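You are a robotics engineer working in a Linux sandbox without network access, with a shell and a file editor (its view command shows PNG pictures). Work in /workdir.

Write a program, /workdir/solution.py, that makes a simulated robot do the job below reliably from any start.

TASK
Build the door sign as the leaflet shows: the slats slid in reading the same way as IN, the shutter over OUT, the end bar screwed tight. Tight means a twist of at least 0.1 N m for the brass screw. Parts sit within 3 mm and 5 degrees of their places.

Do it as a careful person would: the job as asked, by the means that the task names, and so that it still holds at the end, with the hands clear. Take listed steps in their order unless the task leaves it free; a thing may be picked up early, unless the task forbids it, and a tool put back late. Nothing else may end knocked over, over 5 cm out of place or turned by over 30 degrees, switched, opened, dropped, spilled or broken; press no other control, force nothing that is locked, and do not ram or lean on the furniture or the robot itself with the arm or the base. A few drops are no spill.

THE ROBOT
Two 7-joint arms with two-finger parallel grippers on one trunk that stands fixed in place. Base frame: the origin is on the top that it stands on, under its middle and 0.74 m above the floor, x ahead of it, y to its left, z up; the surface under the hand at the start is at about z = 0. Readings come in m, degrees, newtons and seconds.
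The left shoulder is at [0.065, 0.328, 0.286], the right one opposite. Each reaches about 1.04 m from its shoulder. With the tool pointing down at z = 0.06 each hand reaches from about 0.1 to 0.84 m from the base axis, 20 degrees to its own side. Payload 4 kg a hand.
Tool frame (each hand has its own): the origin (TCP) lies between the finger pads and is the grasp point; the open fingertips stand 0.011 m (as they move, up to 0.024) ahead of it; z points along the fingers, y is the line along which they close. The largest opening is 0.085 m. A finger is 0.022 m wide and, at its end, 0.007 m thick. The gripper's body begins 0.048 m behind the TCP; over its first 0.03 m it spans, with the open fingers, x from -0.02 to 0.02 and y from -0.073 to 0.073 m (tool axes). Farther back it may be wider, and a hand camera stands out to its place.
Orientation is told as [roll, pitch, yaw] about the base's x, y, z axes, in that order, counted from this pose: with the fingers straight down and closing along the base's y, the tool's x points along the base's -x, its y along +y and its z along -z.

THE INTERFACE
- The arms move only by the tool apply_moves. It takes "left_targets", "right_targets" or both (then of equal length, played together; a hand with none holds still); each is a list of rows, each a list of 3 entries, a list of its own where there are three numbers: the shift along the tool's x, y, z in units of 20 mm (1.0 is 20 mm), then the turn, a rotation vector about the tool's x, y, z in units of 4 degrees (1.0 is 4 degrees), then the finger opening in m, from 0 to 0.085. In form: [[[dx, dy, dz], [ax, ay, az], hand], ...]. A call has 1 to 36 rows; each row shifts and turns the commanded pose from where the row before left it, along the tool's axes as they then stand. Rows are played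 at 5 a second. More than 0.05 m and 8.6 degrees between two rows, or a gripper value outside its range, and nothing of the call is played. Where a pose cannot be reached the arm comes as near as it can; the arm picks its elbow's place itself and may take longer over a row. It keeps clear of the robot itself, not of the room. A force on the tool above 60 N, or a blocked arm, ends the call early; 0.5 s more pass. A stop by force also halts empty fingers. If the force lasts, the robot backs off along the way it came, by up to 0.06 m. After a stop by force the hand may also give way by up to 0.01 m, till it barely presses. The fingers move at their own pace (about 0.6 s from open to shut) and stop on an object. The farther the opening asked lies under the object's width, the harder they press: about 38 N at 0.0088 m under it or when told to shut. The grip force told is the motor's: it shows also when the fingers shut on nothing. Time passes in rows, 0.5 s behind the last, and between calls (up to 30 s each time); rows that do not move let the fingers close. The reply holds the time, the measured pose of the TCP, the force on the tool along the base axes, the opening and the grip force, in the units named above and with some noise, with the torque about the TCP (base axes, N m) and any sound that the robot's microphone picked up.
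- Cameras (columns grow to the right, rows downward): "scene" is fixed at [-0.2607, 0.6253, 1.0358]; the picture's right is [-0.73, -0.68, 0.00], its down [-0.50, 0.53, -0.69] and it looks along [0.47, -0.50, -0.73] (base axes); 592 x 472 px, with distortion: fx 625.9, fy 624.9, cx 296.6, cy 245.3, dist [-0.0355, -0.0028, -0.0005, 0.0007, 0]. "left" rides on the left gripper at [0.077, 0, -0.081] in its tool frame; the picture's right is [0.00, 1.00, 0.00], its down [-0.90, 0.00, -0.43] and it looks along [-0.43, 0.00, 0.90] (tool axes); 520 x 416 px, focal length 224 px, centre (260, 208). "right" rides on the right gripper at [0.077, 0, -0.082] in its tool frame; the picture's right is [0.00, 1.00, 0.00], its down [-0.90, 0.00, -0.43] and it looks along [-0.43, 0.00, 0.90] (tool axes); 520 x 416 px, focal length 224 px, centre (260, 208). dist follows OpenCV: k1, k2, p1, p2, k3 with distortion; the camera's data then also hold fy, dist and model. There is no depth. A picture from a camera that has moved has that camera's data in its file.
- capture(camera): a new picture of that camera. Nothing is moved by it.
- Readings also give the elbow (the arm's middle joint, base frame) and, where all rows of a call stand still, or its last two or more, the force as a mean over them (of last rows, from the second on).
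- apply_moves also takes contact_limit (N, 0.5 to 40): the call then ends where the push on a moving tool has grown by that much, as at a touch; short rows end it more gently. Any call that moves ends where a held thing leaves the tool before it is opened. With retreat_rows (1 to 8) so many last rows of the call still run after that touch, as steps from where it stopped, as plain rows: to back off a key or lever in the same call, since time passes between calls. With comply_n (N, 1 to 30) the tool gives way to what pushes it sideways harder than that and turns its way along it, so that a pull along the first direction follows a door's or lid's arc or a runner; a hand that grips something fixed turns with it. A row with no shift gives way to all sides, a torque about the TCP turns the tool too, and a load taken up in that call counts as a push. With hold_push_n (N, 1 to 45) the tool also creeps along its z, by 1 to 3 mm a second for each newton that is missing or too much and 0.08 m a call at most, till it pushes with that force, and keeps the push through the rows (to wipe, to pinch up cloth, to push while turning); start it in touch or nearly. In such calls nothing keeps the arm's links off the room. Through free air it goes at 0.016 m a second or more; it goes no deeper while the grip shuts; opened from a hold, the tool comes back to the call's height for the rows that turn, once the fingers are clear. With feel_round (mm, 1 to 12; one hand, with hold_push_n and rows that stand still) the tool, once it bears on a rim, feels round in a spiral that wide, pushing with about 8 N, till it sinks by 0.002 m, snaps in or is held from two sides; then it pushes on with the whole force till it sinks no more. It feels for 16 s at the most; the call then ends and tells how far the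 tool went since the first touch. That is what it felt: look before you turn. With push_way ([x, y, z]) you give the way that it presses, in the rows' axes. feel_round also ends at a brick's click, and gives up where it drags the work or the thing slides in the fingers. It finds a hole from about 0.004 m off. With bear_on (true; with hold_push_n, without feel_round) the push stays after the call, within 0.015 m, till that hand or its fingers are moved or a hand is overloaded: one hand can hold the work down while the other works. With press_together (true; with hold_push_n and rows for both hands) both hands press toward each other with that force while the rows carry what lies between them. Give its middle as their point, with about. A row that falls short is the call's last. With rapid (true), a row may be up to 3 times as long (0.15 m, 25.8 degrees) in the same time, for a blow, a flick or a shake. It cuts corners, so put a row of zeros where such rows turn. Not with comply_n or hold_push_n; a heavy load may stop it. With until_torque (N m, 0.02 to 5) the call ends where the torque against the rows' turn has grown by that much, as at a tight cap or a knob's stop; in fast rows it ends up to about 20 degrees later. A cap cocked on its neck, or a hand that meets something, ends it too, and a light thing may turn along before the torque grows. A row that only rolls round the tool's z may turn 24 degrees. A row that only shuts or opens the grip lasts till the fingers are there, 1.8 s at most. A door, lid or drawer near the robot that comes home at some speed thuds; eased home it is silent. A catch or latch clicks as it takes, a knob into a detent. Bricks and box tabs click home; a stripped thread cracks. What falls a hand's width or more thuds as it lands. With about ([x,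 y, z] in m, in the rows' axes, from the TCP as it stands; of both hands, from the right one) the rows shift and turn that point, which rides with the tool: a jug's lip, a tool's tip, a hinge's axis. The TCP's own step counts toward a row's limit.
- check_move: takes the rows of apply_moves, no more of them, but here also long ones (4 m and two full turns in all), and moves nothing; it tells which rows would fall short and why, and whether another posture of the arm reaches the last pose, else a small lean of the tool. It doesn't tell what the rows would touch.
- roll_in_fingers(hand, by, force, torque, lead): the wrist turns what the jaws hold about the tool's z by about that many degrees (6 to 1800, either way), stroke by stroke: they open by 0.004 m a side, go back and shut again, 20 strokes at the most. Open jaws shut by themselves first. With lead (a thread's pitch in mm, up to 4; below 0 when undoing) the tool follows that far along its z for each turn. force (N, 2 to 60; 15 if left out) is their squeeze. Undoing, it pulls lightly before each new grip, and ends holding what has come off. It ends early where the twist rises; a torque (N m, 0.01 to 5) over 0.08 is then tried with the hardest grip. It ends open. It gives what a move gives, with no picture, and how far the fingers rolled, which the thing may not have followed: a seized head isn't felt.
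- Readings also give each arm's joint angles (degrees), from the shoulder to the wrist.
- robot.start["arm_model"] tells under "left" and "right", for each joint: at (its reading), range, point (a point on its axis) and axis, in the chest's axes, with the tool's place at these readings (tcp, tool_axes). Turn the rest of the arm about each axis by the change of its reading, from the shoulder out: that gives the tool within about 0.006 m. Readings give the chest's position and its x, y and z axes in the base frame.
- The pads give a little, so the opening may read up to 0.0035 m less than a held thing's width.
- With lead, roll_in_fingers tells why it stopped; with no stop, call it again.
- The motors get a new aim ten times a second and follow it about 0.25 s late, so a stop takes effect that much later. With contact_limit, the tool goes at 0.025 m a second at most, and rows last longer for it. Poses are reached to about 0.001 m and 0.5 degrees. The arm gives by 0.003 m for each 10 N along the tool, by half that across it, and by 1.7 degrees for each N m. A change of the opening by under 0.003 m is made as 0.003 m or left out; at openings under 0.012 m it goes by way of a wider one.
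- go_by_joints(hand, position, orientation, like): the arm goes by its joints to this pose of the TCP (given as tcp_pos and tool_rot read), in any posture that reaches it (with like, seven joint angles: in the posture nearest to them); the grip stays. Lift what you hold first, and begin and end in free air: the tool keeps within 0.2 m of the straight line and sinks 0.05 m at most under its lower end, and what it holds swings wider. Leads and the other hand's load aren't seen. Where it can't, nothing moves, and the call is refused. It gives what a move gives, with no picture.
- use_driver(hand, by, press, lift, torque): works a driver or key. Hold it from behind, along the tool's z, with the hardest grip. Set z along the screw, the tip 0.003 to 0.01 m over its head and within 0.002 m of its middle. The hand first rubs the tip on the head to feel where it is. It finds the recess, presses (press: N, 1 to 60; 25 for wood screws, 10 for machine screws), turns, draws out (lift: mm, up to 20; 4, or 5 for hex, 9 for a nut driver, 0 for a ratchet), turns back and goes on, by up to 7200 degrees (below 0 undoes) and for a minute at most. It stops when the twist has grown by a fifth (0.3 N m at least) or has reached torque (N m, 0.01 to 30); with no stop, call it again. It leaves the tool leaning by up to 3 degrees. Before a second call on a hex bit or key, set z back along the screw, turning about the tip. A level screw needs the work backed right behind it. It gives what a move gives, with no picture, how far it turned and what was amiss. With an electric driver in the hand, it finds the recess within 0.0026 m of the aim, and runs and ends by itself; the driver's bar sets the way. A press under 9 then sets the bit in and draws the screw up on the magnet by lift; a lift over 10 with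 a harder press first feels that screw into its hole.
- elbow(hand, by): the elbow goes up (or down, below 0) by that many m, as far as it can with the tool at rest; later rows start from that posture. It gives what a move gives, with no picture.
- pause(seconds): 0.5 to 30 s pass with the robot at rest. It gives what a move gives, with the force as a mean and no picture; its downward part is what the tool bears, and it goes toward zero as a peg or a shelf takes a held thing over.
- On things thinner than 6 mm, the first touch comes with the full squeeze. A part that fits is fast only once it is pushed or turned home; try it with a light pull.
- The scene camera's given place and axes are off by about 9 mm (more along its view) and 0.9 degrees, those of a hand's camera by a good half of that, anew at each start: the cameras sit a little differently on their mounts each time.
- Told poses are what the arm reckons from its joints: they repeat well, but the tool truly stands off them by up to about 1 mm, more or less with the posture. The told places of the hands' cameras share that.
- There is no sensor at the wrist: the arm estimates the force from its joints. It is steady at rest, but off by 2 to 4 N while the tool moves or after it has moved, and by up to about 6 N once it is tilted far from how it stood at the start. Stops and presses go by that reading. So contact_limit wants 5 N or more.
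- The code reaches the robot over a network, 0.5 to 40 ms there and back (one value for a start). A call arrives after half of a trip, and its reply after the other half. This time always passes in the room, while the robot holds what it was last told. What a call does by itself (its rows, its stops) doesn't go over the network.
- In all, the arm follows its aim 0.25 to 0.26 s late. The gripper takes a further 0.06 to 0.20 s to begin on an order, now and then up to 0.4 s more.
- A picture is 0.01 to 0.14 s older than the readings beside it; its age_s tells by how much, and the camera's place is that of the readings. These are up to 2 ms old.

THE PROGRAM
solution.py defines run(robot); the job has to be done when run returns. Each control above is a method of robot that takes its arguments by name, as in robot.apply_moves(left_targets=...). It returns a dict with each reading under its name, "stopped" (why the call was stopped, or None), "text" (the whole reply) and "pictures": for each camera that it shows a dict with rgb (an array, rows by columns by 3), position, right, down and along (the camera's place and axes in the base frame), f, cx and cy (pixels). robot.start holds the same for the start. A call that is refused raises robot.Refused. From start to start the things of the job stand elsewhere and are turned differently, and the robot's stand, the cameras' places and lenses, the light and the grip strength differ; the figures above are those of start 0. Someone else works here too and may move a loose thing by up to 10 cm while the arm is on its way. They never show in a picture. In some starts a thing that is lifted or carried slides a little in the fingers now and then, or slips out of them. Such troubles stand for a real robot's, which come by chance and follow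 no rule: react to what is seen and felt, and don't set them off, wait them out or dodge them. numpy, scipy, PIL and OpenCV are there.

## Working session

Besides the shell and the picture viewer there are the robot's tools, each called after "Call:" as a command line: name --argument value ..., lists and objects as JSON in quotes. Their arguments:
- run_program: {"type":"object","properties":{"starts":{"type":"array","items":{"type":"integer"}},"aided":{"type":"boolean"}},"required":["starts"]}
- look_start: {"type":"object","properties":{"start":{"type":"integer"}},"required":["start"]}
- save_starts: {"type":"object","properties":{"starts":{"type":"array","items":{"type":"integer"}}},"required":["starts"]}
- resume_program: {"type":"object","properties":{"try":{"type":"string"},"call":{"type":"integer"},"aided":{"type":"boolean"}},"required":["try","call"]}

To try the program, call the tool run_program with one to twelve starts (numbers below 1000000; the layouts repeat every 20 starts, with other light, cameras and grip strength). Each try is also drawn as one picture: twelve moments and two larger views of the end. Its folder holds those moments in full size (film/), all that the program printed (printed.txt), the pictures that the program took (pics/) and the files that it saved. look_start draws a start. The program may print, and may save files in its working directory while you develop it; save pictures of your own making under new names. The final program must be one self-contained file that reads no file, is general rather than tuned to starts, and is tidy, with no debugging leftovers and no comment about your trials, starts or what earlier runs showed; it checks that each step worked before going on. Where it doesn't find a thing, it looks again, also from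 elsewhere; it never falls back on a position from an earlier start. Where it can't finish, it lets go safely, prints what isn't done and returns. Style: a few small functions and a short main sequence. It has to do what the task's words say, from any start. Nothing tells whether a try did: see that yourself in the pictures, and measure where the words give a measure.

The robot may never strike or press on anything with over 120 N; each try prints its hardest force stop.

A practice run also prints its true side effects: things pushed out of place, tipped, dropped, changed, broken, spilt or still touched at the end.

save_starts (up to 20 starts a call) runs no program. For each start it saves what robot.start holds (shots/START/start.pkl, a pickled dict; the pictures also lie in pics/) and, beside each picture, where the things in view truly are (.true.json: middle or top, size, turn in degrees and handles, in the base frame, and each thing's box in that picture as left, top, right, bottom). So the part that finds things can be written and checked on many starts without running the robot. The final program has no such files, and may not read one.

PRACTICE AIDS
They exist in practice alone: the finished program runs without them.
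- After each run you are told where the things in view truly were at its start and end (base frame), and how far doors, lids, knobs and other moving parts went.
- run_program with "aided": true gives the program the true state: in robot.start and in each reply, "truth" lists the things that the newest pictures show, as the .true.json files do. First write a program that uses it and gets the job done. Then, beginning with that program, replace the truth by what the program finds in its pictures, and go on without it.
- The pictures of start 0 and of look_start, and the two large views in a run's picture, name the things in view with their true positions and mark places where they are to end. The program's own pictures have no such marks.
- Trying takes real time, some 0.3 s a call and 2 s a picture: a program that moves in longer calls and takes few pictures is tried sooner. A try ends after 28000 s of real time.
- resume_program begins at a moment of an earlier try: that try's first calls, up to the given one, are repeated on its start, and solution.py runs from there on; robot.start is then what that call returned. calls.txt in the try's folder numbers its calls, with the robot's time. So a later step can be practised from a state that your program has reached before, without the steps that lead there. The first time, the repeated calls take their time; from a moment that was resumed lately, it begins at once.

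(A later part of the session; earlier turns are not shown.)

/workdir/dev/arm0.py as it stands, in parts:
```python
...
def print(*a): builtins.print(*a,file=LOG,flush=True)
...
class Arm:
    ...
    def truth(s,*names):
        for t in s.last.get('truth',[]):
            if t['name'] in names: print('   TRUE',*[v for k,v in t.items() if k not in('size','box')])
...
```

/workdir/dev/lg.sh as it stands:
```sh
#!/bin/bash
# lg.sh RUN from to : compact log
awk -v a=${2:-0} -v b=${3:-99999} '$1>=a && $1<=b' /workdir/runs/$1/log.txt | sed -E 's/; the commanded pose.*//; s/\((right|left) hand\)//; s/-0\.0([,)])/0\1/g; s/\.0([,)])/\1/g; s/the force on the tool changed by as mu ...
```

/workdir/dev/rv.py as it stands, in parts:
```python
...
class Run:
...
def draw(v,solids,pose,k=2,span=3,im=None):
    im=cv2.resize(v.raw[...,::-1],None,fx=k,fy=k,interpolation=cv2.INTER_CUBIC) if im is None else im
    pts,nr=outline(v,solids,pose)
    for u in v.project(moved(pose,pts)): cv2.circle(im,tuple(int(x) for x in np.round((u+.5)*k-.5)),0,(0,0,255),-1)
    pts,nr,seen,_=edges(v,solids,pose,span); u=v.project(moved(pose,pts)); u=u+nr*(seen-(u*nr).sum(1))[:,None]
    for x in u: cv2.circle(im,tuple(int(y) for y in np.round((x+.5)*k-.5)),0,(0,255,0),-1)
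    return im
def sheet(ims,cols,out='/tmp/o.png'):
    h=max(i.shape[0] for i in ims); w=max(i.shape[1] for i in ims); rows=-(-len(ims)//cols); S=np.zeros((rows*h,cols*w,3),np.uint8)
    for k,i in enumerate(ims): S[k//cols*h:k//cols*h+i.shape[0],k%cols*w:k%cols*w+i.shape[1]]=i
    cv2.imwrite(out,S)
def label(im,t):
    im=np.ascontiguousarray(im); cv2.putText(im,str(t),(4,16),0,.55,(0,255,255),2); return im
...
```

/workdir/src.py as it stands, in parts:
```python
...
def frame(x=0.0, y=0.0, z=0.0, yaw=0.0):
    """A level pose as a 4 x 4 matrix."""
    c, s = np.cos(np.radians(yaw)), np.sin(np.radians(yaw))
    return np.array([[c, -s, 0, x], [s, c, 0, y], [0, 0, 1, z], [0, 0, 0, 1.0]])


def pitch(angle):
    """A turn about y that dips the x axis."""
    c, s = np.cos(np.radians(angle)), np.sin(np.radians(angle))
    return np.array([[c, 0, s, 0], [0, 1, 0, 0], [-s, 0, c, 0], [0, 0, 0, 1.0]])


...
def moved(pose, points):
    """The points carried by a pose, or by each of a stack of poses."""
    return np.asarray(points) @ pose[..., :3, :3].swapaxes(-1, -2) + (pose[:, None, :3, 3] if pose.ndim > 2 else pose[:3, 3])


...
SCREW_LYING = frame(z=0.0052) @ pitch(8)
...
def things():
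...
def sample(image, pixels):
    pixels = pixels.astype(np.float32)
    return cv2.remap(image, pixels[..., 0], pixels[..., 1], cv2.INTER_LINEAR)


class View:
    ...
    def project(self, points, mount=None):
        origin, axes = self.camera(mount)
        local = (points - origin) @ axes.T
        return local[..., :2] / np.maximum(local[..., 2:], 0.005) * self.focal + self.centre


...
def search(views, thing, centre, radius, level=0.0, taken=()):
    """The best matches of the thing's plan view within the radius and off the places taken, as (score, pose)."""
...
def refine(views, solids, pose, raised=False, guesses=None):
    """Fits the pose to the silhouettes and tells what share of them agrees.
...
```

```bash
cd /workdir; dev/lg.sh 023_start0 215 280 | grep -v "route" | head -50 | cut -c1-200
```

```text
216 406 confirm v216 screw OK s0.60 (392.4,205,0,151.5) true(0.1,-0.8,4,-64.5)
216 406 pick OK 
216 406 carry R (418.1,235.6,0,-30)
218 409 ! r wanted (416.3,236.6,54.3,-30) at (398.5,209.5,57.3,119.5) w0.0 stopped in row 5 : the held thing left the tool
219 410 find screw
226 422 follow [v222,v224,v226] OK s0.89 (208.9,85.9,0,-88.4) true(-0.1,0.1,12,0.4)
226 422 locate [v222,v224,v226] screw [0.398, 0.21] 0.25 0.25 [0,0.016] OK (396.1,205.9,0,132.2) true(-0.2,-0.2,4,-82.2)
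226 422 carry NO 
226 422 detour screw [12] -> [0.3914,R,(0,0,26.3,0),(418.9,205.9,0,-30)] 
226 422 pick R screw (0,0,26.3,0)
228 430 locate [v228] screw [0.396, 0.206] 0.13 OK (397,205.3,0,132) true(0.8,0.1,4,-82)
228 430 confirm v228 screw OK s0.90 (397.1,205.2,0,132.1) true(1,0.1,4,-82.1)
230 431 confirm v230 screw OK s0.89 (397.3,204.9,0,132.9) true(1.3,-0.1,4,-82.9)
233 434 confirm v233 screw OK s0.70 (395.5,205.2,0,130.6) true(-0.8,-0.1,4,-79.6)
233 434 pick OK 
233 434 carry R (418.9,205.9,0,-30)
235 441 carry OK 
235 441 lower R (418.9,205.9,0,-30)
239 446 pick R screw (-11.5,0,25,0.0 p50)
241 448 locate [v241] screw [0.419, 0.206] 0.13 OK (418.7,205.3,0,-29.1) true(-0.3,-0.2,4,-82.9)
241 448 confirm v241 screw OK s0.81 (418.9,205.5,0,-29.8) true(-0.4,-0.2,4,-82.2)
243 450 confirm v243 screw OK s0.89 (418.5,204.6,0,-26.6) true(-0.4,0.2,4,-85.4)
246 453 confirm v246 screw NO s0.10 (418.3,204.3,0,-26.7) true(-1.3,0.1,4,-78.3)
246 453 pick OK 
246 453 carry R (206.7,3.4,49.3,-28.4 p-82)
248 459 carry OK 
249 459 confirm v249 board OK s0.83 (207.4,87.1,0,-88.4) true(1.2,1.6,12,0.4)
249 459 steady R v249 NO [[2.5, 0.48], [-4.25, 0.3], [0.25, 0.23], [0.25, 0.33], [-0.75, 0.7]] true(10.7,-0.2,4.5,-52.7 p36) tilt 31
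249 459 put_aside R
249 459 carry R (417.4,207.1,0,-30)
251 466 carry OK 
251 466 lower R (417.4,207.1,0,-30)
255 473 pick R screw (-11.5,0,25,0.0 p50)
257 474 locate [v257] screw [0.417, 0.207] 0.13 OK (416.8,206,0,-28.1) true(-0.5,-0.1,4,-83.9)
257 474 confirm v257 screw OK s0.92 (416.7,205.9,0,-27.8) true(-0.5,0,4,-84.2)
259 476 confirm v259 screw OK s0.82 (416.1,206.7,0,-27.6) true(0.5,-0.5,4,-84.4)
262 478 confirm v262 screw NO s0.10 (415.9,206.4,0,-27.8) true(0.5,0,4,-80.2)
262 478 pick OK 
262 478 carry R (205.2,4.6,49.3,-28.4 p-82)
264 485 carry OK 
265 485 confirm v265 board OK s0.85 (207.2,87.1,0,-88.4) true(1.1,1.8,12,0.4)
265 485 steady R v265 NO [[-0.5, 0.57], [-0.25, 0.34], [-8, 0.28], [-8, 0.28], [0, 0.61]] true(11.3,-0.1,4,-55.8 p34) tilt 29
265 485 put_aside R
265 485 carry R (417.2,207.1,0,-30)
267 492 ! r wanted (407.5,212.6,86.2,-30) at (407,212.9,85,-30.2) w0.0 stopped in row 27 : the held thing left the tool
268 493 find screw
275 502 follow [v271,v273,v275] OK s0.85 (209.2,86.1,0,-88.5) true(0.1,-0.2,12,0.5)
275 502 locate [v271,v273,v275] screw [0.407, 0.213] 0.25 0.25 [0,0.016] OK (607.3,-15.7,15.8,-104.5 p2) true(-162.5,-252.1,0.2,45.5)
275 502 carry NO 
275 502 detour screw [12] -> [68.65,L,(1.5,0,26.3,0),(449.2,116.1,0,-60)] 
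```

```bash
cd /workdir; python3 - <<'E'
import sys; sys.path.insert(0,'dev')
from rv import *
T=things(); ims=[]
R=Run('023_start0')
for n in (243,246,249,265):
    v=R[n]; im=draw(v,T[5].solids,v.poses['screw'] if n<249 else v.tool@v.d['held'],4); ims.append(label(im[170*4:290*4,210*4:310*4],n))
for n in (271,273,275):
    v=R[n]; t=v.truth['brass screw']; u=v.project(np.array(t['centre'])).astype(int); print(t)
    ims.append(label(cv2.resize(v.raw[u[1]-30:u[1]+30,u[0]-25:u[0]+25,::-1],None,fx=8,fy=8,interpolation=cv2.INTER_CUBIC),n))
ims.append(cv2.resize(R[249].raw[...,::-1],(400,320)))
sheet(ims,4)
E
```

```text
{'name': 'brass screw', 'centre': [0.401, 0.194, 0.013], 'size': [0.011, 0.011, 0.026], 'yaw': -59.0, 'tilt': 0, 'foot_top_z': [0.0, 0.026]}
{'name': 'brass screw', 'centre': [0.401, 0.194, 0.013], 'size': [0.011, 0.011, 0.026], 'yaw': -59.0, 'tilt': 0, 'foot_top_z': [0.0, 0.026]}
{'name': 'brass screw', 'centre': [0.401, 0.194, 0.013], 'size': [0.011, 0.011, 0.026], 'yaw': -59.0, 'tilt': 0, 'foot_top_z': [0.0, 0.026]}
```

View /tmp/o.png

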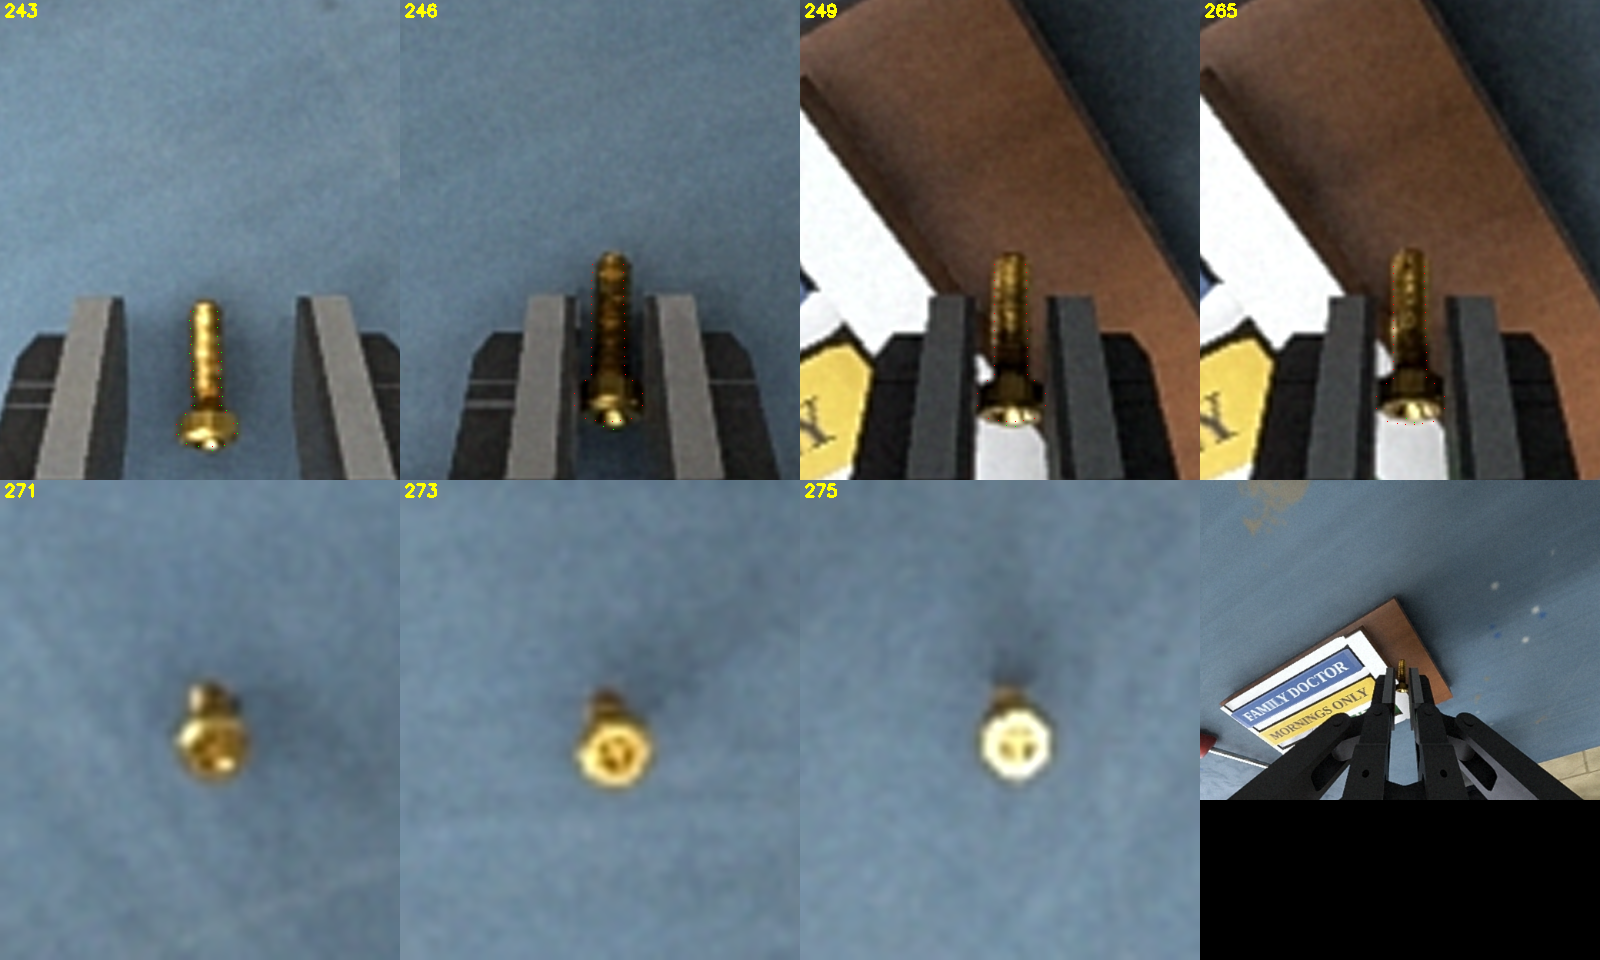

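```bash
cd /workdir; grep -h "^ *[0-9]* *[0-9]* *! " runs/023_start*/log.txt | sed -E 's/.*w[0-9.]+ //; s/row [0-9]+/row N/; s/\[.*//' | sort | uniq -c | cut -c1-260; cat > /tmp/t2.py <<'E'
import sys; sys.path.insert(0,'dev')
from rv import *
T=things(); sc=T[5]; R=Run('023_start0')
held=np.linalg.inv(sc.grips[0]); print(moved(held,[[0,0,.0052]])*1e3, moved(held@SCREW_LYING,[[24e-3,0,0]])*1e3)
for n in (246,249,262,265):
    v=R[n]; xs=np.arange(-.012,.034,.001)
    pts=moved(v.tool@held@SCREW_LYING,np.array([[(x,y,0) for x in xs] for y in (-.001,0,.001)]))
    for c in ('brass','yellow'): print(n,c[0],''.join(str(min(int(a*10),9)) for a in sample(v.colours[c],v.project(pts)).mean(0)))
up=frame(z=.024)@pitch(90)@np.linalg.inv(SCREW_LYING)
import copy
st=copy.copy(sc); st.solids=[moved(up,s) for s in sc.solids]; st.corners=np.vstack(st.solids); st.low,st.high=st.corners.min(0),st.corners.max(0); st.top=.024; print(st.low,st.high*1e3)
for ns in ((271,273,275),(271,),(275,),(222,224,226),(241,)):
    vs=[R[n] for n in ns]
    for th in (sc,st):
        out=[]
        for s,r in search(vs,th,np.array([.407,.213]),.12)[:2]:
            p,sh=refine(vs,th.solids,r); out.append('%.2f %.2f (%.1f %.1f)'%(s,sh,*p[:2,3]*1e3))
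        print(ns,'stand' if th is st else 'lying',out)
E
python3 /tmp/t2.py
```

```text
     11 None 
      8 stopped in row N (left hand): the force on the tool changed by as much as was asked; the commanded pose now lies on the row's line, as far along as the tool got 
      3 stopped in row N (left hand): the held thing left the tool; the commanded pose is now the measured one 
      7 stopped in row N (right hand): the force on the tool changed by as much as was asked; the commanded pose now lies on the row's line, as far along as the tool got 
      2 stopped in row N (right hand): the force on the tool passed its limit at 60 N (the readings are from after the stop); the commanded pose is now the measured one 
      1 stopped in row N (right hand): the force on the tool passed its limit at 64 N (the readings are from after the stop); the commanded pose is now the measured one 
      1 stopped in row N (right hand): the force on the tool passed its limit at 66 N (the readings are from after the stop); the commanded pose is now the measured one 
      1 stopped in row N (right hand): the force on the tool passed its limit at 67 N (the readings are from after the stop); the commanded pose is now the measured one 
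      1 stopped in row N (right hand): the force on the tool passed its limit at 68 N (the readings are from after the stop); the commanded pose is now the measured one 
      1 stopped in row N (right hand): the force on the tool passed its limit at 74 N (the readings are from after the stop); the commanded pose is now the measured one 
      1 stopped in row N (right hand): the force on the tool passed its limit at 82 N (the readings are from after the stop); the commanded pose is now the measured one 
      3 stopped in row N (right hand): the held thing left the tool; the commanded pose is now the measured one 
[[-7.8  0.  21.6]] [[ 4.9  0.  41.9]]
246 b 0000000086899999999999999999999999998000000000
246 y 0000000002596899997796999999998998830000000000
249 b 0000000001279999999999999999999999999966789977
249 y 0000000000129997500004677878999989871000000000
262 b 0000000008999999999999999999999999999800000000
262 y 0000000000158699999899996699679899883000000000
265 b 0000000000248999997999999999999999999998778889
265 y 0000000000022999620264898889997879983000000000
[-0. -0. -0.] [ 5.   5.  25.5]
(271, 273, 275) lying ['0.32 0.14 (397.2 189.4)', '0.09 0.00 (445.6 276.7)']
(271, 273, 275) stand ['0.56 0.87 (401.2 193.7)', '0.06 0.09 (291.2 112.8)']
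(271,) lying ['0.58 0.50 (398.2 183.1)', '0.18 0.30 (409.8 212.8)']
(271,) stand ['0.86 0.45 (401.7 194.9)', '0.07 0.10 (280.0 109.8)']
(275,) lying ['0.12 0.40 (396.6 194.2)', '0.09 0.41 (276.2 124.5)']
(275,) stand ['0.19 0.70 (401.0 193.0)', '0.06 0.00 (300.3 92.9)']
(222, 224, 226) lying ['0.78 0.92 (395.9 205.8)', '0.40 0.82 (383.7 220.5)']
(222, 224, 226) stand ['0.43 0.23 (395.9 205.6)', '0.05 0.12 (292.3 112.4)']
(241,) lying ['0.87 0.86 (418.9 205.0)', '0.47 0.77 (445.4 190.6)']
(241,) stand ['0.62 0.45 (418.1 206.6)', '0.00 0.25 (530.9 141.4)']
```

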